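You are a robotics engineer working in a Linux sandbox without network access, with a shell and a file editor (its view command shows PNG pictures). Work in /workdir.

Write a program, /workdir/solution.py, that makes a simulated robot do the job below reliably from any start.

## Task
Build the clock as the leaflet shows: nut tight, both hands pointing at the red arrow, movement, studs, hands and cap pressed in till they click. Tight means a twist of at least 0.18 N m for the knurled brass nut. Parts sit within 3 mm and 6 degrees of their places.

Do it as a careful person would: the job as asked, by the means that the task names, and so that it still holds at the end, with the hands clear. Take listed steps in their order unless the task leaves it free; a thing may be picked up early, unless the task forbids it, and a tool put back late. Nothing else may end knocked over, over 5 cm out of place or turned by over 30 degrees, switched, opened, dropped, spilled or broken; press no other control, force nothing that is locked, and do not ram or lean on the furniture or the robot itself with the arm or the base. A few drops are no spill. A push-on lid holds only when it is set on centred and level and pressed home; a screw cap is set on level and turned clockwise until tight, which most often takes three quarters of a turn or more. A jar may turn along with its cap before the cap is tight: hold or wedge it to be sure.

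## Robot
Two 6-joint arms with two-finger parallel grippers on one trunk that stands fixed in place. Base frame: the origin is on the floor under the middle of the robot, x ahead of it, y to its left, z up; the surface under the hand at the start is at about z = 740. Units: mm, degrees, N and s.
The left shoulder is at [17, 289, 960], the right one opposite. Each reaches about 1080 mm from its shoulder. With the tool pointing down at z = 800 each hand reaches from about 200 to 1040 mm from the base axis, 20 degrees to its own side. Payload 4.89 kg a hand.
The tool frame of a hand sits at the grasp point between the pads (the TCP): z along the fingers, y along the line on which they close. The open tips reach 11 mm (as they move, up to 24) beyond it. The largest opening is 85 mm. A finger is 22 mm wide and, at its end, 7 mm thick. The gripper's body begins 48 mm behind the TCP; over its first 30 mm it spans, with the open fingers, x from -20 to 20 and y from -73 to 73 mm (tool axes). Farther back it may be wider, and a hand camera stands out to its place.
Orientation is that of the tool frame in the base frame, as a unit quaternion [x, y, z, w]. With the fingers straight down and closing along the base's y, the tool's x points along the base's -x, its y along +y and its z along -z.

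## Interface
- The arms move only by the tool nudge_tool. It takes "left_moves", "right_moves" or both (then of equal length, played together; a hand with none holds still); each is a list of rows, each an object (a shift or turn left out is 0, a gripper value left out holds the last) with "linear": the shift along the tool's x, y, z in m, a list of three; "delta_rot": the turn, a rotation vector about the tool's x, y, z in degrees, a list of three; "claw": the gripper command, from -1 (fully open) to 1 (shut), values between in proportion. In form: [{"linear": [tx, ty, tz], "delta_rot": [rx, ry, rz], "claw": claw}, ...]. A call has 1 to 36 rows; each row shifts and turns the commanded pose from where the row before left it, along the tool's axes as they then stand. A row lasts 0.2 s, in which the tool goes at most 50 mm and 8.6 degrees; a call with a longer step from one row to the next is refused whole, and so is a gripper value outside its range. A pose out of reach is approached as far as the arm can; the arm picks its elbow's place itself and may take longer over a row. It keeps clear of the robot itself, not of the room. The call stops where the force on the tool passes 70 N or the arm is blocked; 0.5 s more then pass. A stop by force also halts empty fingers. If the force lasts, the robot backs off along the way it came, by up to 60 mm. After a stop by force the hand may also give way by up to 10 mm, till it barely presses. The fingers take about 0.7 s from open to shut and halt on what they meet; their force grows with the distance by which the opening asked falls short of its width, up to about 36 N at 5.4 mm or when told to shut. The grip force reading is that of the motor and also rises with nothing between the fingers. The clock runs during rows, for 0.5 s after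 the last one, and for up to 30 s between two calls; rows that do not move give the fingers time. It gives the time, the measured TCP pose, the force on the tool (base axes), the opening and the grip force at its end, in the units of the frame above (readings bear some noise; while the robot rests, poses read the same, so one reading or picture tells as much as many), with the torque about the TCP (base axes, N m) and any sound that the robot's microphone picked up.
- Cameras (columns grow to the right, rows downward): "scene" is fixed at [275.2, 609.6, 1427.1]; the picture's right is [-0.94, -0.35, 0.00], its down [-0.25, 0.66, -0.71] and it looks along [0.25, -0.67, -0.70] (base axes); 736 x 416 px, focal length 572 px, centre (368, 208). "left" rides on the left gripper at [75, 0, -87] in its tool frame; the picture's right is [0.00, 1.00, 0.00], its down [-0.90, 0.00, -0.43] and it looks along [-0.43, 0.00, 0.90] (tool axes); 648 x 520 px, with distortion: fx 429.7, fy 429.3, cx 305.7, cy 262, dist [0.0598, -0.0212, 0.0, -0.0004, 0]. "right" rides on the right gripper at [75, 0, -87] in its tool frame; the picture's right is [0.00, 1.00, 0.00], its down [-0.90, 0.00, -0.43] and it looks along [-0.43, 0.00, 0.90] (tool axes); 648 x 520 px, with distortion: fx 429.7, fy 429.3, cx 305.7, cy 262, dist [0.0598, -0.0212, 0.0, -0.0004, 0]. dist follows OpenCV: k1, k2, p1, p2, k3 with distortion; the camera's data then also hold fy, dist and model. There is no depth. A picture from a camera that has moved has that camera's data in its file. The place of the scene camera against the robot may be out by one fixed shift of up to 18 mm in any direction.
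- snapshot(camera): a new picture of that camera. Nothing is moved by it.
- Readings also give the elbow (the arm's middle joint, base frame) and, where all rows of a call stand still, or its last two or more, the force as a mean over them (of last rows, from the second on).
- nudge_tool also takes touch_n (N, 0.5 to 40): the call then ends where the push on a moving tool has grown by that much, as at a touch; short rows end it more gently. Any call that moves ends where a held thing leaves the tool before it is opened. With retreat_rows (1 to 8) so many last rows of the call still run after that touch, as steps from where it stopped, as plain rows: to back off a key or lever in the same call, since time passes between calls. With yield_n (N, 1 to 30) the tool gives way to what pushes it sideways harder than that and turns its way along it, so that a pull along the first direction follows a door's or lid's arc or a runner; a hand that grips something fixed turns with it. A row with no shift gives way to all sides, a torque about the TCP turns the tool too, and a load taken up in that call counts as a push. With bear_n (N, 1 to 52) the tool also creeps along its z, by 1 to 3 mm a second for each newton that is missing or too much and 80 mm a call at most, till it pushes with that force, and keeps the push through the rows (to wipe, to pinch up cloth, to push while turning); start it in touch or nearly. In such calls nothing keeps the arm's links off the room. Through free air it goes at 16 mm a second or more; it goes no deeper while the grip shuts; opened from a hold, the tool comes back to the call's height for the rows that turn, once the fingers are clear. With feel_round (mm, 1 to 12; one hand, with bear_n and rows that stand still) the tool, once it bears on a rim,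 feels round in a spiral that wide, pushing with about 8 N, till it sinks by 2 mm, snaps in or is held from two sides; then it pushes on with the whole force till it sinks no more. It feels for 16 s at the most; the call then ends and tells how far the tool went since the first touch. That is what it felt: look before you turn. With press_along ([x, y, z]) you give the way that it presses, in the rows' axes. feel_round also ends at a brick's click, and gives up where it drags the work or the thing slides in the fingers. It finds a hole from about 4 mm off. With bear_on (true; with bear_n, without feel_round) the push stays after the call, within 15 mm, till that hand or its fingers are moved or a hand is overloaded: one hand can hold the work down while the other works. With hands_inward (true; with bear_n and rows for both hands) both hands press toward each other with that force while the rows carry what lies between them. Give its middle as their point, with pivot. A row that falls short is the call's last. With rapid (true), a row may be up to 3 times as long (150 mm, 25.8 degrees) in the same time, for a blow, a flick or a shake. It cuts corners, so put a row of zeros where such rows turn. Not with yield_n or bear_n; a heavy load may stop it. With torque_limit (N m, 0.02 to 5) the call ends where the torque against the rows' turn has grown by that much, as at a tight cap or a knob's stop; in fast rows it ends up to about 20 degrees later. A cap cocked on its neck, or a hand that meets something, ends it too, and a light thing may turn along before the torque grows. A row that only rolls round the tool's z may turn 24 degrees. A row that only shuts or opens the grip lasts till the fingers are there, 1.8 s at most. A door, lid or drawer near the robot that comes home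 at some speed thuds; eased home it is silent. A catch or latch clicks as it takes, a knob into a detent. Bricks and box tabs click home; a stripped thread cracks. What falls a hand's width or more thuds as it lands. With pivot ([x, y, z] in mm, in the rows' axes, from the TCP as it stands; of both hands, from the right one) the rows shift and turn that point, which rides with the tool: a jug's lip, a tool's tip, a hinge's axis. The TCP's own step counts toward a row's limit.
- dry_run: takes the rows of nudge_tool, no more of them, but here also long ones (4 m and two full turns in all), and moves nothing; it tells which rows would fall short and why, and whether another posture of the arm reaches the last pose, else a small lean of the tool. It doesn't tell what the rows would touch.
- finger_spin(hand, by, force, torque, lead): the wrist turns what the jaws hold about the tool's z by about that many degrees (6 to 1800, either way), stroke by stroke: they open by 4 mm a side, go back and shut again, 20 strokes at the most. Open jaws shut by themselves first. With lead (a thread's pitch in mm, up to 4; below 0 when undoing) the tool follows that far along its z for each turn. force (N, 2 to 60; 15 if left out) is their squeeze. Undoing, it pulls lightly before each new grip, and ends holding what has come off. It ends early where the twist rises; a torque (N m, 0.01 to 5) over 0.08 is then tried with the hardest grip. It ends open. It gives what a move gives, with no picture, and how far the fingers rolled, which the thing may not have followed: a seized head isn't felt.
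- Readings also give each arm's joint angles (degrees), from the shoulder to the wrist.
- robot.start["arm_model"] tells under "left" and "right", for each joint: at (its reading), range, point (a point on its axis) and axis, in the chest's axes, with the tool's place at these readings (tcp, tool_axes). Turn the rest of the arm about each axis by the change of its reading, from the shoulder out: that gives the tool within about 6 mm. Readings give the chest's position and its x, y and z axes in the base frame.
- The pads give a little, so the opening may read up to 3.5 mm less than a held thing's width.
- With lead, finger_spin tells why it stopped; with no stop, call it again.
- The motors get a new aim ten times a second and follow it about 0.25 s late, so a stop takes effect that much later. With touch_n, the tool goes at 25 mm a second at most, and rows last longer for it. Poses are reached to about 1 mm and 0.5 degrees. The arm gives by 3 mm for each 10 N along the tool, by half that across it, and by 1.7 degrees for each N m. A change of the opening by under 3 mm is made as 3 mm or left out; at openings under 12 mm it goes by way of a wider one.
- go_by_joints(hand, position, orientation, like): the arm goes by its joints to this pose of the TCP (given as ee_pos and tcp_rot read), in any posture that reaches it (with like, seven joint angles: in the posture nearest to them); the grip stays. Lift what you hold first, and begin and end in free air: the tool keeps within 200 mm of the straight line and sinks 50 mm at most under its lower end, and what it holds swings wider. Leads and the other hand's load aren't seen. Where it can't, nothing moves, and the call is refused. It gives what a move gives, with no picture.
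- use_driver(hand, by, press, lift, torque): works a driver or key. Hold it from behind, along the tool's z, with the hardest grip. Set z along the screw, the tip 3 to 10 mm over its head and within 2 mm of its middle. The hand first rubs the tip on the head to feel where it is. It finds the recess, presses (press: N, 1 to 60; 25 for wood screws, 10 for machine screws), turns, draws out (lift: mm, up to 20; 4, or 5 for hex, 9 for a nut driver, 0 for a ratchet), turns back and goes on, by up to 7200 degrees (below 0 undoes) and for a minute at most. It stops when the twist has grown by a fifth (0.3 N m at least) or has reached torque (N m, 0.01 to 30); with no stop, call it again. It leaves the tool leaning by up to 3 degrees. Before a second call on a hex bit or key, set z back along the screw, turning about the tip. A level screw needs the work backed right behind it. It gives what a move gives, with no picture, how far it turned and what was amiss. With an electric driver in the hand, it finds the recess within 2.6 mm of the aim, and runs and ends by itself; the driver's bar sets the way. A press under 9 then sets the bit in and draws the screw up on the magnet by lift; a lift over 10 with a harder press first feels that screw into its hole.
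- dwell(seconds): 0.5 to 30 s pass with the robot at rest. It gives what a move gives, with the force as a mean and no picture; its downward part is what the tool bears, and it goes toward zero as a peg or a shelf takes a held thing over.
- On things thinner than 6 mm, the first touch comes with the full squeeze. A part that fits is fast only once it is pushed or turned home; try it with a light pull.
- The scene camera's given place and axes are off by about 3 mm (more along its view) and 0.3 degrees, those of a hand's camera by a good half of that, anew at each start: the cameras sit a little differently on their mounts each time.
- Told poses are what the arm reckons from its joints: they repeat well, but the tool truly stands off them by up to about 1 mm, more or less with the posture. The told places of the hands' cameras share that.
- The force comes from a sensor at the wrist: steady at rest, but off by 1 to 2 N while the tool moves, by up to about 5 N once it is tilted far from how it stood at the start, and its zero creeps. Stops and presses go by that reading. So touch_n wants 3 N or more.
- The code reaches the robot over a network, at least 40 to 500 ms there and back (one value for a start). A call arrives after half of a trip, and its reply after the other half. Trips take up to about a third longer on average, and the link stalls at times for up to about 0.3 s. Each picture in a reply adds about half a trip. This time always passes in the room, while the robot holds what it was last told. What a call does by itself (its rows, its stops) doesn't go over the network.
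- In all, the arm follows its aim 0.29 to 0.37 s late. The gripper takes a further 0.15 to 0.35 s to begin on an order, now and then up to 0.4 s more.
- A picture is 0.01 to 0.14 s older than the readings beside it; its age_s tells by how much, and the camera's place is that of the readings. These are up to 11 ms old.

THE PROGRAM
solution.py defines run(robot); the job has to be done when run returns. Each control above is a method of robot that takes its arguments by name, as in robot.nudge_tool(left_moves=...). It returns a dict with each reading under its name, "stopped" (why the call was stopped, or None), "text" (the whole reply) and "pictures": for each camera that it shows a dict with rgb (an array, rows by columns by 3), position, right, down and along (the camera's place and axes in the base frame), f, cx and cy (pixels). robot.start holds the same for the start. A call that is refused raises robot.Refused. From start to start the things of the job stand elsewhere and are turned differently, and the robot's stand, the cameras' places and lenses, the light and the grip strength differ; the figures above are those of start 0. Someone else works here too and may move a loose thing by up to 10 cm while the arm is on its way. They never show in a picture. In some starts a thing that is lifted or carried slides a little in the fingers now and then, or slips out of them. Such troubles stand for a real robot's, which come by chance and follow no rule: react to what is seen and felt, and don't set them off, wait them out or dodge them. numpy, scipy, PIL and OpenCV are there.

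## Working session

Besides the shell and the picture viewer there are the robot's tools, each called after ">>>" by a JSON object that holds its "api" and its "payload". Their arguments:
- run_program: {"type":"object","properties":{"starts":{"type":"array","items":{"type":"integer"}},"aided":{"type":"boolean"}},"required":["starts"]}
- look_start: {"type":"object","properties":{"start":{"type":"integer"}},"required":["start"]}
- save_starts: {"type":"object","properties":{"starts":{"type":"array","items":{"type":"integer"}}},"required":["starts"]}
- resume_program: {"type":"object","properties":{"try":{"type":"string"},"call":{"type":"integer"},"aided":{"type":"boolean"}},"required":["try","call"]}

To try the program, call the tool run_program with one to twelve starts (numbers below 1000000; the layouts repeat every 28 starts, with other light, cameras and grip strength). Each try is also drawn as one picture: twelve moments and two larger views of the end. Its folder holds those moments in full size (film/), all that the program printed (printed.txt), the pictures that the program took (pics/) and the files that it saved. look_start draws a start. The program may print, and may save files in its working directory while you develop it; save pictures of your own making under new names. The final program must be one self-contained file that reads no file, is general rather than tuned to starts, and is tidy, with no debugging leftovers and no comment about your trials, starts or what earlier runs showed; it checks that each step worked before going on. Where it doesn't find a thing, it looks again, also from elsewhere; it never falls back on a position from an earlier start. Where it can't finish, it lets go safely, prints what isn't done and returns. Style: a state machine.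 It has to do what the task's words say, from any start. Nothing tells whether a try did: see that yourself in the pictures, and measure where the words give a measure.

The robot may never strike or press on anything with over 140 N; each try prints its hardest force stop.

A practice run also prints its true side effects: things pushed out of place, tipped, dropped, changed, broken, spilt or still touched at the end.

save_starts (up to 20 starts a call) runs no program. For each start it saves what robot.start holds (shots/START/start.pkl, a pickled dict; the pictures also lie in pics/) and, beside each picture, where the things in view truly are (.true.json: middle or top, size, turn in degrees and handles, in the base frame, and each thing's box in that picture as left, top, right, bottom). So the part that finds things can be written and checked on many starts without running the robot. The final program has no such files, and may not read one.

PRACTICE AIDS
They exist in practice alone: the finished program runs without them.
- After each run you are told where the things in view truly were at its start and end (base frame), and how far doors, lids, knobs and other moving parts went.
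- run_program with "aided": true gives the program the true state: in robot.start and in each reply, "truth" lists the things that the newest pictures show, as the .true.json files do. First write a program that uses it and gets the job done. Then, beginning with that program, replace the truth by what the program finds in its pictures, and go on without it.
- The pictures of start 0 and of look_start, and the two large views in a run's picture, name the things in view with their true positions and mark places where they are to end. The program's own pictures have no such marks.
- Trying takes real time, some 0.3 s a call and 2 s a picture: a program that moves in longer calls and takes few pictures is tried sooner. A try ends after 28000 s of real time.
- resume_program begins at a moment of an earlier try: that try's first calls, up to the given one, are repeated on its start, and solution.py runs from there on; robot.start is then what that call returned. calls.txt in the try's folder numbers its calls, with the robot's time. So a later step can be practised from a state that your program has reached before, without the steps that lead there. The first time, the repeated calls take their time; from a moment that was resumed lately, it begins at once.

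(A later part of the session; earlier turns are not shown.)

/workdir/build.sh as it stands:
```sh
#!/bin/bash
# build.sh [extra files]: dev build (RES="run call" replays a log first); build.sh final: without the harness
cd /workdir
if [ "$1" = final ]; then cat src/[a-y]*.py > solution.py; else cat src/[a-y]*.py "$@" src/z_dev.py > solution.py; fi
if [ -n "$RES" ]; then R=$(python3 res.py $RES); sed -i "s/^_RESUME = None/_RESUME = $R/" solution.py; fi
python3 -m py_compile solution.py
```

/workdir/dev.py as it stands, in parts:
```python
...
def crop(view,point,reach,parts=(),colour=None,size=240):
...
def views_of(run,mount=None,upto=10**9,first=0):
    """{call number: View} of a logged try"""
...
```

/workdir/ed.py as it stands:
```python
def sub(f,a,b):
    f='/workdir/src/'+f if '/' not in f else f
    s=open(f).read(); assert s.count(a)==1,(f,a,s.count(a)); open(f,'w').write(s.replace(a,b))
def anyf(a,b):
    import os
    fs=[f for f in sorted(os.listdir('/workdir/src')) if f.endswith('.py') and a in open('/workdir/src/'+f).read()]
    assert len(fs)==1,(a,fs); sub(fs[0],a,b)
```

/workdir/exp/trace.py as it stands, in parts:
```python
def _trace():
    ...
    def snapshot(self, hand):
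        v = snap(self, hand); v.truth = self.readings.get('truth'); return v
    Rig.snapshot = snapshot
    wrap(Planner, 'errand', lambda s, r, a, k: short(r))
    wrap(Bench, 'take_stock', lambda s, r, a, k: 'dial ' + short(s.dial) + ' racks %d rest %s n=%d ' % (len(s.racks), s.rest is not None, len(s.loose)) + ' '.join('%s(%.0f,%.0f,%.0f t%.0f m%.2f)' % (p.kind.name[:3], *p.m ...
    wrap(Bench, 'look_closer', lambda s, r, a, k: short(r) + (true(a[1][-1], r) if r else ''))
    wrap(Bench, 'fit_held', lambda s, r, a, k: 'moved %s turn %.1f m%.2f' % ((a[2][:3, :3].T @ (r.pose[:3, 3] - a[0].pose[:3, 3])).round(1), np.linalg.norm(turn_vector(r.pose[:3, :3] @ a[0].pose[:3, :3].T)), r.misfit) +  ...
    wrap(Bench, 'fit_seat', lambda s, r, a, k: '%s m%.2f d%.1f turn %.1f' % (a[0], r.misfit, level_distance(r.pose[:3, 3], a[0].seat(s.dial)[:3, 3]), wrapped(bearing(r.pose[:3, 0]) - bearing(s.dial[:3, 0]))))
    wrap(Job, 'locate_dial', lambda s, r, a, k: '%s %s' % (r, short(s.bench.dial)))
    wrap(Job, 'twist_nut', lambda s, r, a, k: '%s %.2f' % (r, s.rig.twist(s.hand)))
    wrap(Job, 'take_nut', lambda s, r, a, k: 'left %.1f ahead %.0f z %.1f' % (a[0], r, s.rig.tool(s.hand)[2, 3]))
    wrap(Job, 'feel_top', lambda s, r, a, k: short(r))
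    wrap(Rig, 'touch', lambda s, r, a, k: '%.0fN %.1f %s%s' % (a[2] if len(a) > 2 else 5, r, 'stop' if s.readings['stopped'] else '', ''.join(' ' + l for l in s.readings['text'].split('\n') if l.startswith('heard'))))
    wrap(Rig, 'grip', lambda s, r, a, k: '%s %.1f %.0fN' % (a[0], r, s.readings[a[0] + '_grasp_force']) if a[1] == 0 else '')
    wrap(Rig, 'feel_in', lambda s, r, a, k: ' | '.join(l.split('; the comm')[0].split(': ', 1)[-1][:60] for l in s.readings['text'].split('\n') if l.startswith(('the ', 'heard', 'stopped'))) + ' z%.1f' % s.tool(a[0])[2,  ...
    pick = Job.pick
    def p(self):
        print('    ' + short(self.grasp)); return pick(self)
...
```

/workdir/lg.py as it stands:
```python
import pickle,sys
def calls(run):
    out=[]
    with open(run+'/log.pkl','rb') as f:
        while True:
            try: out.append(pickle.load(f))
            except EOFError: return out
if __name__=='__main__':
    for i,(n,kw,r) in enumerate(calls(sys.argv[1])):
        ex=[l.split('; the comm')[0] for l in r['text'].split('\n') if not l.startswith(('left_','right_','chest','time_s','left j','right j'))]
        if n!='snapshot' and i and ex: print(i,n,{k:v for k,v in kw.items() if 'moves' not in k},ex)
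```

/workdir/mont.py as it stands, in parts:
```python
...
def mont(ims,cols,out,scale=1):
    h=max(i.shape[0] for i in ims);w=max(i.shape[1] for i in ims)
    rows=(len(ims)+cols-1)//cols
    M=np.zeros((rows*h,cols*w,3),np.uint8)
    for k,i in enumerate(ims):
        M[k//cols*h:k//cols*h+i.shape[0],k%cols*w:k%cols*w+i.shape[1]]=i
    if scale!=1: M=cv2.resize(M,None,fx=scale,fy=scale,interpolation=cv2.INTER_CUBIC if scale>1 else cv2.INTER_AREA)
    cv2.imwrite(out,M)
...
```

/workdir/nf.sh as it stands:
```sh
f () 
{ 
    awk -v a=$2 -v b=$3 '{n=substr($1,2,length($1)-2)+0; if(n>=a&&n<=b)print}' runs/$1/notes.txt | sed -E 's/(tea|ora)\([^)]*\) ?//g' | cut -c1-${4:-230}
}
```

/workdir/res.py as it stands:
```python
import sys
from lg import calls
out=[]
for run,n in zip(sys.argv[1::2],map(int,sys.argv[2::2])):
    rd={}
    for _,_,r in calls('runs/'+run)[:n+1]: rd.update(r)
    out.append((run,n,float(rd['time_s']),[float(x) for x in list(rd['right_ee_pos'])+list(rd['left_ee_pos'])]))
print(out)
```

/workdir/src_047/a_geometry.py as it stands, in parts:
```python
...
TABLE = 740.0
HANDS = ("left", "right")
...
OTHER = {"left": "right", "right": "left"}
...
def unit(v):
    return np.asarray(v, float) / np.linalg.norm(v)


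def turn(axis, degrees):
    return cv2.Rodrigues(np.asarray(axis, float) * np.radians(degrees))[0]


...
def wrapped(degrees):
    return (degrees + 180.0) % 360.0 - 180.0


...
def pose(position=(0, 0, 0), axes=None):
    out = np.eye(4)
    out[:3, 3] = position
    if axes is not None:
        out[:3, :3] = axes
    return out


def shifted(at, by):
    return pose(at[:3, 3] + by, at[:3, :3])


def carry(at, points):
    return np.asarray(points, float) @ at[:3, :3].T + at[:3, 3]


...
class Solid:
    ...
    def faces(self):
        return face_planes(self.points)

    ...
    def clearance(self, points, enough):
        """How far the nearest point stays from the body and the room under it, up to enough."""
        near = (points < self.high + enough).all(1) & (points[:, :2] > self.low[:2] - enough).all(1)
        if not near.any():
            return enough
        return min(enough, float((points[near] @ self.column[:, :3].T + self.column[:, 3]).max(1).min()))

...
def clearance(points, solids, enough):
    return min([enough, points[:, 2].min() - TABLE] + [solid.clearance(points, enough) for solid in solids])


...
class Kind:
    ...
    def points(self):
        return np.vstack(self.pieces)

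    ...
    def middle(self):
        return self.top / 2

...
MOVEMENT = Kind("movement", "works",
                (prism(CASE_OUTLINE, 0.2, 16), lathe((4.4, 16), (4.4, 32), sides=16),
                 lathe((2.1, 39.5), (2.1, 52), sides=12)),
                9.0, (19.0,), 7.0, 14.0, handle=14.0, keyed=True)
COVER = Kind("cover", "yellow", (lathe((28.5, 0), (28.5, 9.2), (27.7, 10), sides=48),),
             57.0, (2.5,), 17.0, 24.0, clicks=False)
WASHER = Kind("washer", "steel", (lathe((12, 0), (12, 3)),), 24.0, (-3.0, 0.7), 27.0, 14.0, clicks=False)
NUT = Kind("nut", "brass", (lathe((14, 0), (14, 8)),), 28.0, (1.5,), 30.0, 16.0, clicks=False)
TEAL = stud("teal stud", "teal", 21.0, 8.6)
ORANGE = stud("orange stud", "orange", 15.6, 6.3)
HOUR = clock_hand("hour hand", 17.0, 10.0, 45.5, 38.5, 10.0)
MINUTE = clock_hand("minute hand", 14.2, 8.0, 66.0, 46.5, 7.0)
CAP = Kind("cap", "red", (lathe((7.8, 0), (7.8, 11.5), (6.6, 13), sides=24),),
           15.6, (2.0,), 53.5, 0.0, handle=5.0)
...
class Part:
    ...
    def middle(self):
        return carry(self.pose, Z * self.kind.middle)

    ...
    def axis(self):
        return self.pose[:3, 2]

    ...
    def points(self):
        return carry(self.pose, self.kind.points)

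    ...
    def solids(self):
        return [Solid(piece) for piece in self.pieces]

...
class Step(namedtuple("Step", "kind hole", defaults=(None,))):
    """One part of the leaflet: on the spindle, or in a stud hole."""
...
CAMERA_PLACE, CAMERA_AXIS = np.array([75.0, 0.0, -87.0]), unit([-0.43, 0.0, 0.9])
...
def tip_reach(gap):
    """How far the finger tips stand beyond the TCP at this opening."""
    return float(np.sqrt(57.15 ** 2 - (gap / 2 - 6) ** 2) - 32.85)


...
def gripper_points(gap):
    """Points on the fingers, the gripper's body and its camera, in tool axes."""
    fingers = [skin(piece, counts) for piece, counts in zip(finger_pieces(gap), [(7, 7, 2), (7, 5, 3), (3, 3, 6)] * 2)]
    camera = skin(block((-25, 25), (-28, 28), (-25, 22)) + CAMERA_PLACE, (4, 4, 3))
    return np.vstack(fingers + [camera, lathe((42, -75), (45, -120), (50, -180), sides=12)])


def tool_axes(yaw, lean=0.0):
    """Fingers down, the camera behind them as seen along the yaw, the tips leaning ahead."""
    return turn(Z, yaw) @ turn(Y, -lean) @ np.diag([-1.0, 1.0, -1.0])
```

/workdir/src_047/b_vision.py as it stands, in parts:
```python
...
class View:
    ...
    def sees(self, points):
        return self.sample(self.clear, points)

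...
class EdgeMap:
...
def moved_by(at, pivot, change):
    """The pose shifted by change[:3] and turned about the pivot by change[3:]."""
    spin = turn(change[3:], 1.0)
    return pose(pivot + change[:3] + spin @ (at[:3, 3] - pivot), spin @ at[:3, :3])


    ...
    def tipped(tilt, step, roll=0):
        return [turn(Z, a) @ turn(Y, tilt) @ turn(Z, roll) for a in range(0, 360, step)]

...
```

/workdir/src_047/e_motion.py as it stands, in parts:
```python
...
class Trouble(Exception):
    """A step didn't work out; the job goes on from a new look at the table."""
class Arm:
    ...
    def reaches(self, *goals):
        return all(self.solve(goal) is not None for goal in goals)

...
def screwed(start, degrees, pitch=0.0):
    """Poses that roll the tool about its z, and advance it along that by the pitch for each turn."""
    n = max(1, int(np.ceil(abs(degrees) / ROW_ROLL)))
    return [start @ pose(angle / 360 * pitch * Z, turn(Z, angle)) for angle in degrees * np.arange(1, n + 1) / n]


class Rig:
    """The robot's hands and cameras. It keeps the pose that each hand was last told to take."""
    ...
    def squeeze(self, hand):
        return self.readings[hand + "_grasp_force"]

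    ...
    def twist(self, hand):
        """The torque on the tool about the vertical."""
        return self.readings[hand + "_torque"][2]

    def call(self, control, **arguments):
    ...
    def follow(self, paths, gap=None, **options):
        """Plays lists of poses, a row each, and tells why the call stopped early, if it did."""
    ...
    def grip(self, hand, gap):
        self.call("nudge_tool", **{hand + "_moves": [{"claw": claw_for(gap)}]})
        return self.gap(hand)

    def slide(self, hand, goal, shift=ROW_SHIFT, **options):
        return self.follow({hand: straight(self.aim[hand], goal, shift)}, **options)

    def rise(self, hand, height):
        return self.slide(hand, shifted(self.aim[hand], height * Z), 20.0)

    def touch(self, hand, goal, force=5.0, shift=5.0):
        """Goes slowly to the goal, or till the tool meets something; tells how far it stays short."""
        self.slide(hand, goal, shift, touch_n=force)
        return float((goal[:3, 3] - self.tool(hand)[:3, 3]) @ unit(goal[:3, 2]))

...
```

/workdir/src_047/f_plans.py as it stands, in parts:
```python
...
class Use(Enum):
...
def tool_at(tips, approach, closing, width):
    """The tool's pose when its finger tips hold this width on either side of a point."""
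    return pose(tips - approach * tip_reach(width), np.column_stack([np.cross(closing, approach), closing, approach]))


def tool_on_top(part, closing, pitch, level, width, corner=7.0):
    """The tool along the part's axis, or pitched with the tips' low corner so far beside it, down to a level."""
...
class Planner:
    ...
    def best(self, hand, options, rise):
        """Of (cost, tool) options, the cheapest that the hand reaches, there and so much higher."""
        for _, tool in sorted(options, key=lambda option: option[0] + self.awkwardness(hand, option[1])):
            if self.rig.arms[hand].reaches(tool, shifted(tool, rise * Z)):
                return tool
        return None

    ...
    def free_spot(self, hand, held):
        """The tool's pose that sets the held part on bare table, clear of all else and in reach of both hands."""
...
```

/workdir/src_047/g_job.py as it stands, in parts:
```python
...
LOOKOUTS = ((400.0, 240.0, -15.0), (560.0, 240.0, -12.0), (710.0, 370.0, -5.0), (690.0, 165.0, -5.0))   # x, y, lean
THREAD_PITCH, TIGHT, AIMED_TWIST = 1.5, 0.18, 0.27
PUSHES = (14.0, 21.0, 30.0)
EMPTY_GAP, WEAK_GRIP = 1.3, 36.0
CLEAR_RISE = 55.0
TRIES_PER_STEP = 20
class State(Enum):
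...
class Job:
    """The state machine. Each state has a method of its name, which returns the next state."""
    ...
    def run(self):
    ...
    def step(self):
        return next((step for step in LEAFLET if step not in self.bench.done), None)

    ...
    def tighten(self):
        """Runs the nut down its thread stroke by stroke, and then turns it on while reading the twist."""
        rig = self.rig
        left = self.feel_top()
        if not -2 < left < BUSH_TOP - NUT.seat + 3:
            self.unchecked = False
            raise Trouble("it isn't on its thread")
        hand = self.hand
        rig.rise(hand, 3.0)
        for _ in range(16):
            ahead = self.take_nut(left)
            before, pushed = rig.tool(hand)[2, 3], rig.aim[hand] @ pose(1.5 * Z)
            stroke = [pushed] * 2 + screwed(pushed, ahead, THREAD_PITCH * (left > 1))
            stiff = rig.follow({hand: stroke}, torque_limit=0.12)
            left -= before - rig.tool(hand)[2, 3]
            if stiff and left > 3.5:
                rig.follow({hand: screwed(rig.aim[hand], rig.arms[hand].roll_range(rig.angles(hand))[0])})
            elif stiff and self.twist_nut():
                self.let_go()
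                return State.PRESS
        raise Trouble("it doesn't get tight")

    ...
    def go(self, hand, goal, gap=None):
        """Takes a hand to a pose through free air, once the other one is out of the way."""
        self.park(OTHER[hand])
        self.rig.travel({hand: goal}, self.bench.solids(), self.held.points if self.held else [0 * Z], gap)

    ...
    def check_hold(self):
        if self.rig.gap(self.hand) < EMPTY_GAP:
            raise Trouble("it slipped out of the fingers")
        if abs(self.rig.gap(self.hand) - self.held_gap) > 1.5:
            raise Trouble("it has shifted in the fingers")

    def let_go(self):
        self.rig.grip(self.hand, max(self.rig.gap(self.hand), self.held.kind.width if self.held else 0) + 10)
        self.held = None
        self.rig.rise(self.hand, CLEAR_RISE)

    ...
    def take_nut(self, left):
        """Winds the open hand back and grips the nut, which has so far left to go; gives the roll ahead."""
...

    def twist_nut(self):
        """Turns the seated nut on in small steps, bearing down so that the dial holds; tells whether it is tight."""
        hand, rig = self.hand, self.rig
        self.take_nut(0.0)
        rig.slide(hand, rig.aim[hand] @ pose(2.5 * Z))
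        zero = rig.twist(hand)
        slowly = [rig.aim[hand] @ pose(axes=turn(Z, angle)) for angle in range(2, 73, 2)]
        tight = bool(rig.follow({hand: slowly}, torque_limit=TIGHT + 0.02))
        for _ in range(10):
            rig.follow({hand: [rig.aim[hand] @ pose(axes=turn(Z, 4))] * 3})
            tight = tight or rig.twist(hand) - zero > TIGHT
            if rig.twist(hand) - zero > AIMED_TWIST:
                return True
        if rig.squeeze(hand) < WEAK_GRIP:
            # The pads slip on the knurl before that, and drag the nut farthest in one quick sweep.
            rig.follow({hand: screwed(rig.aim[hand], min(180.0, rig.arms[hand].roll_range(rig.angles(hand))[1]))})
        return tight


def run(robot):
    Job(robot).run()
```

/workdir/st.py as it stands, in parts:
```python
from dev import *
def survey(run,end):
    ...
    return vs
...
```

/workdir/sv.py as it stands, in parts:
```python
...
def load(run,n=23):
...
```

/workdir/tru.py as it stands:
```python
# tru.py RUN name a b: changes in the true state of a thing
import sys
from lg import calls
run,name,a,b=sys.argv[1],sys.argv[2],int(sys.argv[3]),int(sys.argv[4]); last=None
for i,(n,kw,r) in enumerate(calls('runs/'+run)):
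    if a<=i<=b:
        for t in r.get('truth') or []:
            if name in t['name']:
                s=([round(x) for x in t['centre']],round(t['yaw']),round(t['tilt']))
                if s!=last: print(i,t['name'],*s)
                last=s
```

```bash
cd /workdir && python3 - <<'EOF'
from lg import calls
import collections,glob,re
c=collections.Counter()
for r in glob.glob('runs/047*'):
    for n,k,x in calls(r):
        if 'torque_limit' in k and x['stopped']: c[re.sub(r'\d+','N',x['stopped'])[:200].replace('left','H').replace('right','H')]+=1
print(c)
EOF
cat > /tmp/e.py <<'EOF'
import sys,re; sys.path.insert(0,'/workdir')
from ed import *
s=open('/workdir/src/g_job.py').read()
a=s.index('    def twist_nut(self):'); b=s.index('\n\ndef run(robot)')
s=s[:a]+'''    def twist_nut(self, twist):
        """Turns the seated nut slowly on, bearing down so that the dial holds; tells whether it takes this twist."""
        hand, rig = self.hand, self.rig
        self.take_nut(0.0)
        rig.slide(hand, rig.aim[hand] @ pose(2.5 * Z))
        stroke = [rig.aim[hand] @ pose(angle / 72 * Z, turn(Z, angle)) for angle in range(2, 73, 2)]
        return "torque" in (rig.follow({hand: stroke}, torque_limit=twist) or "")
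'''+s[b:]
open('/workdir/src/g_job.py','w').write(s)
anyf('''            elif stiff and self.twist_nut():
''','''            elif stiff and self.twist_nut(TIGHT + 0.02):
                # In a weak grip the pads slip on the knurl, and take the nut a little farther with each stroke.
                for _ in range(SPARE_STROKES):
                    if self.twist_nut(AIMED_TWIST):
                        break
''')
anyf('''THREAD_PITCH, TIGHT, AIMED_TWIST = 1.5, 0.18, 0.27''','''THREAD_PITCH, TIGHT, AIMED_TWIST, SPARE_STROKES = 1.5, 0.18, 0.34, 7''')
anyf('''EMPTY_GAP, WEAK_GRIP = 1.3, 36.0
''','''EMPTY_GAP = 1.3
''')
EOF
python3 /tmp/e.py; cat > exp/nutw.py <<'EOF'


_twist, _y0 = Job.twist_nut, []
def _yaw(rig):
    t = {x['name'].split()[-1]: x['yaw'] for x in rig.readings['truth']}
    return t.get('nut', np.nan), t.get('dial', np.nan)
def _nutw(self, twist):
    hand, rig = self.hand, self.rig
    if not _y0:
        rig.snapshot(hand); rig.call('snapshot', camera='scene'); rig.snapshot(OTHER[hand]); _y0.extend(_yaw(rig))
    r = _twist(self, twist); y = _yaw(rig)
    print('NUT', twist, r, 'rel %.0f dial %.0f' % (-wrapped(y[0] - y[1] - _y0[0] + _y0[1]), wrapped(y[1] - _y0[1])), 'Fz %.0f tq %.2f grip %.0f' % (rig.readings[hand + '_wrist_force'][2], rig.twist(hand), rig.squeeze(hand)), (rig.readings['stopped'] or '')[:18])
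    return r
Job.twist_nut = _nutw
def _press(self):
    if self.step.kind is not NUT: return _press0(self)
    hand, rig = self.hand, self.rig
    y0 = _yaw(rig)
    def yaw():
        y = _yaw(rig); return wrapped(y[0] - y[1] - y0[0] + y0[1])
    def steps(name, n, by):
        o = []
        for _ in range(n):
            s = rig.aim[hand] @ pose(0.15 * Z * (by > 0))
            rig.follow({hand: screwed(s, by) + [s @ pose(axes=turn(Z, by))] * 2})
            o.append('%.0f:%.2f' % (-yaw(), rig.twist(hand) - zero))
        print('NUT', name, ' '.join(o))
    rig.slide(hand, shifted(rig.aim[hand], -CLEAR_RISE * Z), 20.0); self.take_nut(0.0); rig.slide(hand, rig.aim[hand] @ pose(2.5 * Z)); zero = rig.twist(hand)
    rig.follow({hand: screwed(rig.aim[hand], 100)[-1:] * 0 + [rig.aim[hand]]})
    rig.grip(hand, 38); rig.follow({hand: screwed(rig.aim[hand], 300)}); rig.grip(hand, 0); rig.slide(hand, rig.aim[hand] @ pose(2.0 * Z))
    for _ in range(45):
        if -yaw() < -36: break
        rig.follow({hand: [rig.aim[hand] @ pose(axes=turn(Z, -k)) for k in (2, 4, 6)]})
    self.take_nut(0.0); rig.follow({hand: [rig.aim[hand]] * 3}); zero = rig.twist(hand); rig.slide(hand, rig.aim[hand] @ pose(2.5 * Z))
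    steps('in', 22, 2.5)
    self.tries[self.step] = 99; rig.grip(hand, 38); rig.rise(hand, 60); raise Trouble('measured')
_press0, Job.press = Job.press, _press
EOF
sed -i "s/wrap(Job, 'twist_nut', lambda s, r, a, k: '%s %.2f' % (r, s.rig.twist(s.hand)))/wrap(Job, 'twist_nut', lambda s, r, a, k: '%s %s %.2f %s' % (a, r, s.rig.twist(s.hand), (s.rig.readings['stopped'] or '')[11:17]))/" exp/trace.py; ./build.sh exp/trace.py exp/nutw.py
```

```text
Counter({'stopped in row N (H hand): the torque grew by the amount asked; the commanded pose is now the measured one': 24})
```

>>> {"api": "run_program", "payload": {"starts": [143,158,155,166,163], "aided": true}}

```text
start 143: the program ran to its end; ended at 627 s after 272 calls; force stops 0; side effects: none; picture: runs/050_start143/film.png
truly, at the start (base frame, mm): marbled clock dial middle [768.0, 24.0, 748.0], turned -85.0 degrees; yellow centre cover middle [908.0, 386.0, 745.0], turned -36.0 degrees; steel washer middle [830.0, -276.0, 758.0], turned -91.0 degrees; small orange stud middle [614.0, 303.0, 748.0], turned -171.0 degrees; large teal stud middle [691.0, 230.0, 760.0], turned -90.0 degrees; small orange stud middle [657.0, 177.0, 748.0], turned 89.0 degrees; small orange stud middle [733.0, 272.0, 760.0], turned -90.0 degrees; small orange stud middle [768.0, 258.0, 748.0], turned 34.0 degrees; large teal stud middle [733.0, 188.0, 760.0], turned -90.0 degrees; small orange stud middle [624.0, -78.0, 748.0], turned -146.0 degrees; small orange stud middle [601.0, -154.0, 748.0], turned 79.0 degrees; large teal stud middle [586.0, -208.0, 750.0], turned -99.0 degrees; large teal stud middle [725.0, -116.0, 760.0], turned -87.0 degrees; small orange stud middle [727.0, -158.0,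 760.0], turned -87.0 degrees; small orange stud middle [734.0, -249.0, 750.0], turned -178.0 degrees; clock movement middle [857.0, 204.0, 758.0], turned -30.0 degrees
truly, at the end (base frame, mm): marbled clock dial middle [769.0, 24.0, 748.0], turned -86.0 degrees; yellow centre cover middle [768.0, 24.0, 762.0], turned -152.0 degrees; small orange stud middle [614.0, 303.0, 748.0], turned -171.0 degrees; large teal stud middle [691.0, 230.0, 760.0], turned -90.0 degrees; small orange stud middle [733.0, 272.0, 760.0], turned -90.0 degrees; small orange stud middle [768.0, 258.0, 748.0], turned 34.0 degrees; small orange stud middle [624.0, -78.0, 748.0], turned -146.0 degrees; small orange stud middle [601.0, -154.0, 748.0], turned 79.0 degrees; large teal stud middle [586.0, -208.0, 750.0], turned -99.0 degrees; knurled brass nut middle [769.0, 24.0, 774.0], turned 10.0 degrees; long white wall middle [674.0, 475.0, 774.0], turned -90.0 degrees; notched blue wall middle [722.0, 475.0, 774.0], turned -90.0 degrees; mould base plate middle [719.0, 660.0, 752.0], turned -90.0 degrees; wall holder middle [746.0, 475.0, 750.0], turned -90.0 degrees
real time 698 s, cpu 79 s

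start 158: the program ran to its end; ended at 623 s after 302 calls; force stops 0; side effects: none; picture: runs/050_start158/film.png
truly, at the start (base frame, mm): marbled clock dial middle [605.0, 48.0, 748.0], turned -90.0 degrees; yellow centre cover middle [833.0, 308.0, 745.0], turned 143.0 degrees; steel washer middle [765.0, -232.0, 758.0], turned -77.0 degrees; small orange stud middle [562.0, 350.0, 748.0], turned -110.0 degrees; large teal stud middle [464.0, 250.0, 750.0], turned 80.0 degrees; small orange stud middle [524.0, 201.0, 748.0], turned 138.0 degrees; small orange stud middle [681.0, 331.0, 748.0], turned 42.0 degrees; small orange stud middle [687.0, 226.0, 748.0], turned -31.0 degrees; large teal stud middle [633.0, 188.0, 760.0], turned -90.0 degrees; small orange stud middle [547.0, -75.0, 750.0], turned 76.0 degrees; small orange stud middle [529.0, -177.0, 750.0], turned -56.0 degrees; large teal stud middle [608.0, -263.0, 760.0], turned -82.0 degrees; large teal stud middle [661.0, -93.0, 750.0], turned -88.0 degrees; small orange stud middle [644.0, -215.0, 760.0], turned -82.0 degrees; small orange stud middle [650.0, -257.0, 760.0], turned -82.0 degrees; clock movement middle [764.0, 101.0, 758.0], turned -176.0 degrees
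truly, at the end (base frame, mm): marbled clock dial middle [605.0, 48.0, 748.0], turned -90.0 degrees; yellow centre cover middle [605.0, 48.0, 762.0], turned 131.0 degrees; small orange stud middle [562.0, 350.0, 748.0], turned -110.0 degrees; large teal stud middle [464.0, 250.0, 750.0], turned 80.0 degrees; small orange stud middle [524.0, 201.0, 748.0], turned 138.0 degrees; small orange stud middle [681.0, 331.0, 748.0], turned 42.0 degrees; small orange stud middle [687.0, 226.0, 748.0], turned -31.0 degrees; large teal stud middle [633.0, 188.0, 760.0], turned -90.0 degrees; small orange stud middle [547.0, -75.0, 750.0], turned 76.0 degrees; small orange stud middle [529.0, -177.0, 750.0], turned -56.0 degrees; large teal stud middle [661.0, -93.0, 750.0], turned -88.0 degrees; small orange stud middle [644.0, -215.0, 760.0], turned -82.0 degrees; clock movement middle [605.0, 48.0, 773.0], turned -91.0 degrees; knurled brass nut middle [605.0, 48.0, 774.0], turned -80.0 degrees; short hour hand middle [732.0, -135.0, 759.0], turned -77.0 degrees; long minute hand middle [753.0, -176.0, 759.0], turned -77.0 degrees
real time 729 s, cpu 110 s

start 155: the program ran to its end; ended at 483 s after 243 calls; force stops 0; side effects: none; picture: runs/050_start155/film.png
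truly, at the start (base frame, mm): marbled clock dial middle [577.0, 47.0, 748.0], turned 0.0 degrees; yellow centre cover middle [799.0, 314.0, 745.0], turned -6.0 degrees; steel washer middle [810.0, -223.0, 758.0], turned -85.0 degrees; small orange stud middle [587.0, 320.0, 747.0], turned 143.0 degrees; large teal stud middle [590.0, 236.0, 760.0], turned -79.0 degrees; small orange stud middle [598.0, 195.0, 760.0], turned -79.0 degrees; small orange stud middle [606.0, 351.0, 748.0], turned 14.0 degrees; small orange stud middle [631.0, 244.0, 760.0], turned -79.0 degrees; large teal stud middle [639.0, 203.0, 760.0], turned -79.0 degrees; small orange stud middle [561.0, -87.0, 748.0], turned -52.0 degrees; small orange stud middle [591.0, -170.0, 760.0], turned -90.0 degrees; large teal stud middle [478.0, -205.0, 750.0], turned 105.0 degrees; large teal stud middle [633.0, -128.0, 760.0], turned -90.0 degrees; small orange stud middle [633.0, -170.0, 760.0], turned -90.0 degrees; small orange stud middle [642.0, -251.0, 748.0], turned 71.0 degrees; clock movement middle [799.0, 171.0, 758.0], turned -22.0 degrees
truly, at the end (base frame, mm): marbled clock dial middle [575.0, 47.0, 748.0], turned 10.0 degrees; yellow centre cover middle [574.0, 47.0, 762.0], turned -29.0 degrees; small orange stud middle [587.0, 320.0, 747.0], turned 143.0 degrees; large teal stud middle [590.0, 236.0, 760.0], turned -79.0 degrees; small orange stud middle [606.0, 351.0, 748.0], turned 14.0 degrees; small orange stud middle [631.0, 244.0, 760.0], turned -79.0 degrees; large teal stud middle [639.0, 203.0, 760.0], turned -79.0 degrees; small orange stud middle [561.0, -87.0, 748.0], turned -52.0 degrees; small orange stud middle [591.0, -170.0, 760.0], turned -90.0 degrees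; large teal stud middle [478.0, -205.0, 750.0], turned 105.0 degrees; large teal stud middle [633.0, -128.0, 760.0], turned -90.0 degrees; small orange stud middle [633.0, -170.0, 760.0], turned -90.0 degrees; knurled brass nut middle [575.0, 47.0, 774.0], turned -163.0 degrees; red end cap middle [541.0, -266.0, 746.0], turned 53.0 degrees; long white wall middle [574.0, 475.0, 774.0], turned -90.0 degrees; notched blue wall middle [622.0, 475.0, 774.0], turned -90.0 degrees
real time 590 s, cpu 77 s

start 166: the program ran to its end; ended at 792 s after 345 calls; force stops 0; side effects: none; picture: runs/050_start166/film.png
truly, at the start (base frame, mm): marbled clock dial middle [616.0, -55.0, 748.0], turned 3.0 degrees; yellow centre cover middle [681.0, 229.0, 745.0], turned -142.0 degrees; steel washer middle [784.0, -280.0, 758.0], turned -92.0 degrees; small orange stud middle [616.0, 261.0, 748.0], turned 35.0 degrees; large teal stud middle [520.0, 140.0, 760.0], turned -73.0 degrees; small orange stud middle [532.0, 100.0, 760.0], turned -73.0 degrees; small orange stud middle [643.0, 201.0, 748.0], turned 170.0 degrees; small orange stud middle [684.0, 136.0, 748.0], turned 75.0 degrees; large teal stud middle [735.0, 113.0, 750.0], turned 88.0 degrees; small orange stud middle [532.0, -199.0, 748.0], turned -120.0 degrees; small orange stud middle [520.0, -246.0, 748.0], turned 65.0 degrees; large teal stud middle [583.0, -314.0, 760.0], turned -92.0 degrees; large teal stud middle [628.0, -231.0, 760.0], turned -92.0 degrees; small orange stud middle [661.0, -311.0, 748.0], turned -159.0 degrees; small orange stud middle [625.0, -315.0, 760.0], turned -92.0 degrees; clock movement middle [764.0, -48.0, 758.0], turned -110.0 degrees
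truly, at the end (base frame, mm): marbled clock dial middle [616.0, -55.0, 748.0], turned 3.0 degrees; yellow centre cover middle [617.0, -55.0, 762.0], turned -154.0 degrees; steel washer middle [456.0, -42.0, 752.0], turned 30.0 degrees; small orange stud middle [616.0, 261.0, 748.0], turned 35.0 degrees; large teal stud middle [520.0, 140.0, 760.0], turned -73.0 degrees; small orange stud middle [532.0, 100.0, 760.0], turned -73.0 degrees; small orange stud middle [643.0, 201.0, 748.0], turned 170.0 degrees; small orange stud middle [684.0, 136.0, 748.0], turned 75.0 degrees; large teal stud middle [735.0, 113.0, 750.0], turned 88.0 degrees; small orange stud middle [532.0, -199.0, 748.0], turned -120.0 degrees; small orange stud middle [520.0, -246.0, 748.0], turned 65.0 degrees; large teal stud middle [583.0, -314.0, 760.0], turned -92.0 degrees; large teal stud middle [628.0, -231.0, 760.0], turned -92.0 degrees; small orange stud middle [661.0, -311.0, 748.0], turned -159.0 degrees; small orange stud middle [625.0, -315.0, 760.0], turned -92.0 degrees; clock movement middle [616.0, -55.0, 773.0], turned 4.0 degrees
real time 900 s, cpu 386 s

start 163: the program ran to its end; ended at 411 s after 207 calls; force stops 0; side effects: none; picture: runs/050_start163/film.png
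truly, at the start (base frame, mm): marbled clock dial middle [471.0, 45.0, 748.0], turned -6.0 degrees; yellow centre cover middle [708.0, 292.0, 745.0], turned -177.0 degrees; steel washer middle [741.0, -205.0, 758.0], turned -88.0 degrees; small orange stud middle [530.0, 302.0, 748.0], turned -167.0 degrees; large teal stud middle [552.0, 250.0, 750.0], turned 104.0 degrees; small orange stud middle [506.0, 211.0, 748.0], turned -47.0 degrees; small orange stud middle [638.0, 333.0, 748.0], turned 95.0 degrees; small orange stud middle [673.0, 233.0, 748.0], turned -6.0 degrees; large teal stud middle [633.0, 188.0, 760.0], turned -90.0 degrees; small orange stud middle [514.0, -122.0, 748.0], turned -89.0 degrees; small orange stud middle [547.0, -153.0, 750.0], turned 56.0 degrees; large teal stud middle [462.0, -168.0, 750.0], turned 161.0 degrees; large teal stud middle [634.0, -137.0, 760.0], turned -90.0 degrees; small orange stud middle [634.0, -179.0, 760.0], turned -90.0 degrees; small orange stud middle [666.0, -225.0, 750.0], turned 127.0 degrees; clock movement middle [780.0, 47.0, 758.0], turned 64.0 degrees
truly, at the end (base frame, mm): marbled clock dial middle [472.0, 44.0, 748.0], turned -6.0 degrees; yellow centre cover middle [472.0, 45.0, 762.0], turned 145.0 degrees; small orange stud middle [530.0, 302.0, 748.0], turned -167.0 degrees; large teal stud middle [552.0, 250.0, 750.0], turned 104.0 degrees; small orange stud middle [506.0, 211.0, 748.0], turned -47.0 degrees; small orange stud middle [638.0, 333.0, 748.0], turned 95.0 degrees; small orange stud middle [673.0, 233.0, 748.0], turned -6.0 degrees; large teal stud middle [633.0, 188.0, 760.0], turned -90.0 degrees; small orange stud middle [514.0, -122.0, 748.0], turned -89.0 degrees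; small orange stud middle [547.0, -153.0, 750.0], turned 56.0 degrees; large teal stud middle [462.0, -168.0, 750.0], turned 161.0 degrees; large teal stud middle [634.0, -137.0, 760.0], turned -90.0 degrees; small orange stud middle [634.0, -179.0, 760.0], turned -90.0 degrees; clock movement middle [472.0, 44.0, 773.0], turned -6.0 degrees; knurled brass nut middle [472.0, 44.0, 774.0], turned -88.0 degrees; short hour hand middle [728.0, -103.0, 759.0], turned -88.0 degrees
real time 485 s, cpu 73 s
```

```bash
cd /workdir && for r in runs/050*; do echo == $r; grep -E "NUT|Error|refused" $r/notes.txt | cut -c1-300; done
```

```text
== runs/050_start143
[151] NUT 0.19999999999999998 True rel 15 dial 0 Fz 0 tq -0.10 grip 28 stopped in row 10 
[156] NUT 0.34 False rel 23 dial 0 Fz 0 tq 0.18 grip 29 
[161] NUT 0.34 False rel 27 dial 0 Fz 1 tq 0.19 grip 29 
[166] NUT 0.34 False rel 29 dial 0 Fz 2 tq 0.20 grip 29 
[171] NUT 0.34 False rel 30 dial -1 Fz 1 tq 0.23 grip 29 
[176] NUT 0.34 False rel 32 dial -1 Fz 0 tq 0.20 grip 29 
[181] NUT 0.34 False rel 34 dial -1 Fz 0 tq 0.19 grip 29 
[186] NUT 0.34 False rel 35 dial -1 Fz -0 tq 0.19 grip 29 
[269] NUT in -35:0.05 -33:0.04 -30:0.07 -27:0.08 -25:0.09 -23:0.09 -21:0.13 -20:0.12 -18:0.15 -18:0.15 -17:0.15 -17:0.14 -17:0.15 -16:0.13 -16:0.16 -15:0.18 -15:0.20 -15:0.21 -14:0.18 -14:0.17 -14:0.14 -14:0.11
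== runs/050_start155
[152] NUT 0.19999999999999998 True rel 9 dial 0 Fz -0 tq -0.20 grip 26 stopped in row 8 (
[157] NUT 0.34 False rel 15 dial 0 Fz -0 tq 0.18 grip 26 
[162] NUT 0.34 False rel 18 dial 0 Fz -0 tq 0.14 grip 26 
[167] NUT 0.34 False rel 21 dial 0 Fz -0 tq 0.17 grip 25 
[172] NUT 0.34 False rel 24 dial 0 Fz -1 tq 0.21 grip 26 
[177] NUT 0.34 True rel 25 dial 0 Fz -0 tq -0.15 grip 26 stopped in row 35 
[240] NUT in -34:0.03 -32:0.02 -30:0.03 -27:0.04 -25:0.07 -22:0.10 -20:0.11 -18:0.10 -16:0.14 -15:0.16 -15:0.12 -15:0.13 -14:0.14 -14:0.17 -14:0.13 -13:0.19 -13:0.19 -12:0.20 -12:0.16 -13:0.16 -13:0.15 -12:0.09
== runs/050_start158
[180] NUT 0.19999999999999998 True rel 3 dial 0 Fz 0 tq -0.15 grip 25 stopped in row 5 (
[185] NUT 0.34 False rel 10 dial 0 Fz 0 tq 0.21 grip 25 
[190] NUT 0.34 False rel 14 dial 0 Fz 1 tq 0.23 grip 25 
[195] NUT 0.34 False rel 16 dial 0 Fz 1 tq 0.23 grip 25 
[200] NUT 0.34 False rel 18 dial 0 Fz 0 tq 0.21 grip 25 
[205] NUT 0.34 False rel 20 dial 0 Fz 0 tq 0.16 grip 25 
[210] NUT 0.34 False rel 22 dial 0 Fz 0 tq 0.20 grip 24 
[215] NUT 0.34 False rel 23 dial 0 Fz 0 tq 0.20 grip 25 
[299] NUT in -27:0.08 -25:0.10 -23:0.11 -20:0.20 -18:0.16 -18:0.14 -17:0.14 -17:0.15 -17:0.14 -16:0.16 -16:0.17 -15:0.18 -15:0.19 -14:0.18 -14:0.19 -14:0.14 -14:0.14 -14:0.13 -14:0.13 -13:0.16 -13:0.19 -13:0.20
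== runs/050_start163
[152] NUT 0.19999999999999998 True rel 11 dial 0 Fz 0 tq -0.16 grip 40 stopped in row 8 (
[157] NUT 0.34 True rel 18 dial 0 Fz 1 tq -0.07 grip 40 stopped in row 5 (
[204] NUT in -34:-0.01 -32:0.01 -29:-0.01 -27:0.00 -25:0.00 -22:-0.01 -20:0.00 -17:0.02 -15:0.03 -12:0.05 -10:0.11 -7:0.09 -5:0.10 -3:0.13 -2:0.15 -0:0.17 1:0.22 2:0.24 3:0.23 3:0.21 3:0.18 4:0.15
== runs/050_start166
```

```bash
cd /workdir && cat > /tmp/e.py <<'EOF'
import sys,re; sys.path.insert(0,'/workdir')
from ed import *
s=open('/workdir/src/g_job.py').read()
a=s.index('    def twist_nut(self'); b=s.index('\n\ndef run(robot)')
s=s[:a]+'''    def twist_nut(self):
        """Turns the seated nut on in small steps, bearing down so that the dial holds; tells whether it is tight.

        In a weak grip the pads slip on the knurl, and take the nut only a little farther with each stroke.
        """
        hand, rig, twists = self.hand, self.rig, []
        for _ in range(SLOW_STROKES):
            self.take_nut(0.0)
            rig.slide(hand, rig.aim[hand] @ pose(2.5 * Z))
            for _ in range(12):
                rig.follow({hand: [rig.aim[hand] @ pose(angle / 72 * Z, turn(Z, angle)) for angle in (2, 4, 6, 6)]})
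                twists.append(rig.twist(hand))
                if twists[-1] > AIMED_TWIST:
                    return True
            if np.median(twists[-6:]) < TIGHT / 2:
                return False
        return max(twists) > TIGHT
'''+s[b:]
open('/workdir/src/g_job.py','w').write(s)
anyf('''            elif stiff and self.twist_nut(TIGHT + 0.02):
                # In a weak grip the pads slip on the knurl, and take the nut a little farther with each stroke.
                for _ in range(SPARE_STROKES):
                    if self.twist_nut(AIMED_TWIST):
                        break
''','''            elif stiff and self.twist_nut():
''')
anyf('''SPARE_STROKES = 1.5, 0.18, 0.34, 7''','''SLOW_STROKES = 1.5, 0.18, 0.31, 5''')
EOF
python3 /tmp/e.py; . ./nf.sh; grep -n "washer" runs/050_start166/notes.txt | sed -E 's/(tea|ora)\([^)]*\) ?//g' | cut -c1-150 | head -24; grep "take_stock" runs/050_start166/notes.txt | sed -E 's/(tea|ora)\([^)]*\) ?//g' | cut -c1-250 | sed -n 2,5p
```

```text
41:[77] LOOK washer t160
44:[82] PICK washer t171
48:[88] SET_IN washer t182
49:[89] washer: it has shifted in the fingers
50:[89] RECOVER washer t184
51:[89] SET_ASIDE washer t184
53:[93] SURVEY washer t193
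56:[113] LOOK washer t217
59:[117] DRAG washer t250
61:[121] SURVEY washer t262
64:[141] LOOK washer t287
67:[145] DRAG washer t321
69:[149] SURVEY washer t337
72:[169] LOOK washer t362
75:[173] DRAG washer t391
77:[177] SURVEY washer t404
80:[197] LOOK washer t428
82:[201] DRAG washer t457
84:[205] SURVEY washer t467
87:[225] LOOK washer t491
89:[229] washer: the washer isn't where it was seen
90:[229] RECOVER washer t526
91:[229] SURVEY washer t526
94:[249] LOOK washer t550
[113]    take_stock dial [617.  -54.5 740.2] b93.3 racks 2 rest True n=17 cap(712,-306,7 t0 m0.04) nut(448,-305,4 t0 m0.03) hou(760,-178,20 t0 m0.14) min(758,-222,20 t0 m0.10) was(641,-19,20 t38 m0.19) cpu25
[141]    take_stock dial [617.2 -54.5 739.9] b93.3 racks 2 rest True n=17 cap(712,-306,7 t0 m0.04) nut(449,-305,4 t0 m0.01) hou(761,-178,20 t0 m0.14) min(758,-222,20 t0 m0.10) was(642,-19,19 t35 m0.22) cpu29
[169]    take_stock dial [617.1 -54.6 739.8] b93.3 racks 2 rest True n=17 cap(712,-306,7 t0 m0.03) nut(449,-305,4 t0 m0.02) hou(760,-177,20 t0 m0.14) min(758,-222,20 t0 m0.09) was(642,-19,18 t39 m0.23) cpu23
[197]    take_stock dial [617.1 -54.5 739.8] b93.3 racks 2 rest True n=17 cap(712,-306,6 t0 m0.04) nut(449,-305,4 t0 m0.03) hou(760,-177,20 t0 m0.15) min(759,-222,20 t0 m0.09) was(641,-17,18 t0 m0.27) cpu24
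```

```bash
cd /workdir && . ./nf.sh; f 050_start166 77 121 170; python3 tru.py 050_start166 washer 80 345 | cut -c1-150 | head -20; grep "take_stock" runs/050_start166/notes.txt | grep -o "^\[[0-9]*\]\|was([^)]*)" | tr '\n' ' '; tail -5 runs/050_start166/notes.txt | cut -c1-200; cat > /tmp/v.py <<'EOF'
import sys; sys.path.insert(0,'/workdir')
from st import *
run='050_start166'; M=pickle.load(open(f'runs/{run}/mount.pkl','rb'))
V=views_of('runs/'+run,M,117,93); vs=[v for i,v in V.items() if i>93]
c=np.array([456,-42,752.]); ims=[crop(v,c,40,colour='steel',size=200) for v in vs if v.sees(c)][:6]
c=np.array([641,-19,760.]); ims+=[crop(v,c,45,colour='steel',size=200) for v in vs if v.sees(c)][-6:]
mont(ims,6,'v/m.png')
EOF
python3 /tmp/v.py
```

```text
[77]    locate_dial True [616.7 -55.  740.1] b93.4
[77]    fit_seat cover m0.07 d0.8 turn 0.0
[77]    errand G(right SET_IN c0 open34 lean0 wash([ 784.  -280.6  757. ] t0 b0 m0.03))
[77] LOOK washer t160
[82]    look_closer wash([ 784.2 -280.4  757.3] t0 b0 m0.06) err[ 0.2 -0.4  0.8] y-92 t0
[82]     G(right SET_IN c0 open34 lean0 wash([ 784.2 -280.4  757.3] t0 b0 m0.06))
[82] PICK washer t171
[84]    adjust [-0.1  0.   0.1] m0.01
[86]    touch 5N 0.0 
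[87]    grip right 24.0 43N
[88] SET_IN washer t182
[89] washer: it has shifted in the fingers
[89] RECOVER washer t184
[89] SET_ASIDE washer t184
[91]    touch 4N 6.3 stop
[93] SURVEY washer t193
[113]    take_stock dial [617.  -54.5 740.2] b93.3 racks 2 rest True n=17 cap(712,-306,7 t0 m0.04) nut(448,-305,4 t0 m0.03) hou(760,-178,20 t0 m0.14) min(758,-222,20 t0 m
[113]    errand None cpu3
[113] LOOK washer t217
[117]    look_closer wash([639.1 -20.9 758.9] t34 b102 m0.28)
[117]    errand None
[117] DRAG washer t250
[120]    touch 4N -0.2 
[121] SURVEY washer t262
80 steel washer [784, -280, 758] -92 0
87 steel washer [783, -279, 759] -92 6
88 steel washer [783, -279, 804] -92 6
89 steel washer [617, -53, 851] -161 90
90 steel washer [460, -39, 803] -150 90
91 steel washer [460, -39, 763] -150 90
92 steel washer [456, -42, 752] 30 90
[30] was(784,-281,18 t0 m0.03) [113] was(641,-19,20 t38 m0.19) [141] was(642,-19,19 t35 m0.22) [169] was(642,-19,18 t39 m0.23) [197] was(641,-17,18 t0 m0.27) [225] was(270,-407,19 t0 m0.01) [249] was(271,-221,19 t0 m0.44) [273] was(640,-17,16 t32 m0.26) [305] was(271,-409,19 t0 m0.01) [329] was(641,-19,20 t37 m0.20) [341]    touch 4N -0.4 
[342]    grip right 0.0 33N
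[342] washer: the fingers closed to 0 mm, not to 24 mm
[342] FINISH washer t785
[342] Not done: washer, nut, teal stud at 12 o'clock, teal stud at 3 o'clock, teal stud at 6 o'clock, teal stud at 9 o'clock, orange stud at 1 o'clock, orange stud at 2 o'clock, orange stud at 4 o'clo
```

View /workdir/v/m.png

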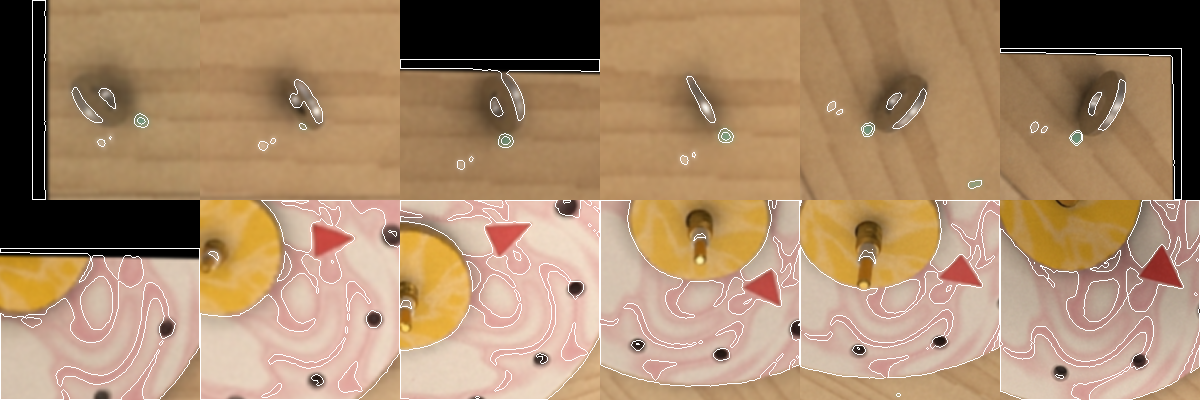

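```bash
cd /workdir && cat > /tmp/e.py <<'EOF'
import sys,re; sys.path.insert(0,'/workdir')
from ed import *
anyf('''KINDS = (COVER, MOVEMENT, TEAL, ORANGE, CAP, NUT, HOUR, MINUTE, WASHER)
''','''KINDS = (COVER, MOVEMENT, TEAL, ORANGE, CAP, NUT, HOUR, MINUTE, WASHER)
FLAT_KINDS = (COVER, WASHER, NUT, HOUR, MINUTE)
''')
anyf('''([tipped(90, 30)] if kind is CAP else [])''','''([] if kind is WASHER else [tipped(90, 30)])''')
anyf('''        if self.held.kind in (HOUR, MINUTE) and abs(self.held.axis[1]) > 0.5:
            # It is held by its faces, so it stands on its edge: it is tipped to fall flat.
            tips = carry(rig.aim[hand], tip_reach(self.held_gap) * Z)
            rig.slide(hand, moved_by(rig.aim[hand], tips, np.r_[10 * Z, 35 * tool[:3, 0]]))
        self.bench.loose.append(Part(self.held.kind, rig.tool(hand) @ self.held.pose))
        self.let_go()
        return State.CHOOSE
''','''        part = Part(self.held.kind, rig.tool(hand) @ self.held.pose)
        on_edge = part.kind in FLAT_KINDS and 50 < part.tilt < 130
        if on_edge:
            # It is tipped, so that it falls flat.
            tips = carry(rig.aim[hand], tip_reach(self.held_gap) * Z)
            rig.slide(hand, moved_by(rig.aim[hand], tips, np.r_[10 * Z, 35 * unit(np.cross(part.axis, Z))]))
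        self.bench.loose.append(part)
        self.let_go()
        return State.SURVEY if on_edge else State.CHOOSE
''')
anyf('''                self.held = None
        for hand in HANDS:
''','''                self.held = None
            elif part.kind in FLAT_KINDS and self.held_gap < part.kind.top + 1.5 and abs(self.held.axis[1]) < 0.5:
                # It has tipped between the pads, which now hold it by its faces.
                self.held = Part(part.kind, moved_by(self.held.pose, self.held.middle, np.r_[0, 0, 0, 90 * X]))
        for hand in HANDS:
''')
EOF
python3 /tmp/e.py; cat > exp/edge.py <<'EOF'


_edged, _pick0 = [], Job.pick
def _pick(self):
    g, rig, hand = self.grasp, self.rig, self.hand
    kind = g.part.kind
    if kind not in (COVER, WASHER, NUT) or kind in _edged or g.use is not Use.SET_IN:
        return _pick0(self)
    _edged.append(kind)
    closing = g.tool[:3, 1]
    for pitch in (35, -35):
        t = tool_on_top(g.part, closing, pitch, -2.0 if kind is WASHER else 1.0, kind.width, 7.0)
        if t[:3, 2] @ t[:3, 0] < 9 and carry(t, CAMERA_PLACE)[2] > t[2, 3] + 70: break
    g.tool = t
    _pick0(self)
    spot = self.planner.free_spot(hand, Part(COVER, self.held.pose))[:3, 3]
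    for yaw in sorted(range(-180, 180, 20), key=abs):
        for lean in (55, -55):
            axes = tool_axes(yaw, lean); p = Part(kind, pose(axes=axes) @ self.held.pose)
            tool = pose(np.r_[spot[:2], TABLE] - p.middle * (1, 1, 0) - p.points[:, 2].min() * Z, axes)
            ok = abs(p.tilt - 90) < 8 and rig.arms[hand].reaches(tool, shifted(tool, 60 * Z)) and clearance(carry(shifted(tool, 4 * Z), gripper_points(int(kind.width + 10))), self.bench.solids(), 2.0) > 0.5
            if ok: break
        if ok: break
    else:
        print('EDGE no way', kind.name); return State.SET_ASIDE
    self.go(hand, shifted(tool, 30 * Z)); rig.touch(hand, shifted(tool, -5 * Z), 3.5, 2.0); rig.rise(hand, 0.7)
    part = Part(kind, rig.tool(hand) @ self.held.pose)
    rig.grip(hand, kind.width + 12); self.held = None
    rig.slide(hand, rig.aim[hand] @ pose(-70 * Z), 10.0); rig.snapshot(hand)
    print('EDGE placed', kind.name, [(x['centre'], x['tilt']) for x in rig.readings['truth'] if kind.name in x['name']])
    if kind is WASHER:
        closing = unit(part.axis * (1, 1, 0)); tips = np.r_[part.middle[:2], TABLE + 6]
        tool = self.planner.best(hand, [(0, tool_at(tips, -Z, s * closing, 3.0)) for s in (1, -1)], 60)
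        self.go(hand, shifted(tool, 45 * Z), 22); rig.touch(hand, tool); rig.grip(hand, 0.0); rig.rise(hand, 60)
        self.held, self.held_gap = Part(kind, pose((0, 0, 18), turn(X, 180))), 24.0
        self.check_hold()
    raise Trouble('placed on edge')
Job.pick = _pick
_press0 = Job.press
def _press(self):
    r = _press0(self)
    if Step(NUT) in self.bench.done: self.tries[self.step] = 99
    return r
Job.press = _press
_twist0 = Job.twist_nut
def _tw(self):
    o, f = [], Rig.twist
    def tw(s, h): o.append(f(s, h)); return o[-1]
    Rig.twist = tw
    try: return _twist0(self)
    finally: Rig.twist = f; print('TWISTS', ' '.join('%.0f' % (100 * x) for x in o))
Job.twist_nut = _tw
EOF
./build.sh exp/trace.py exp/edge.py
```

```text
(no output)
```

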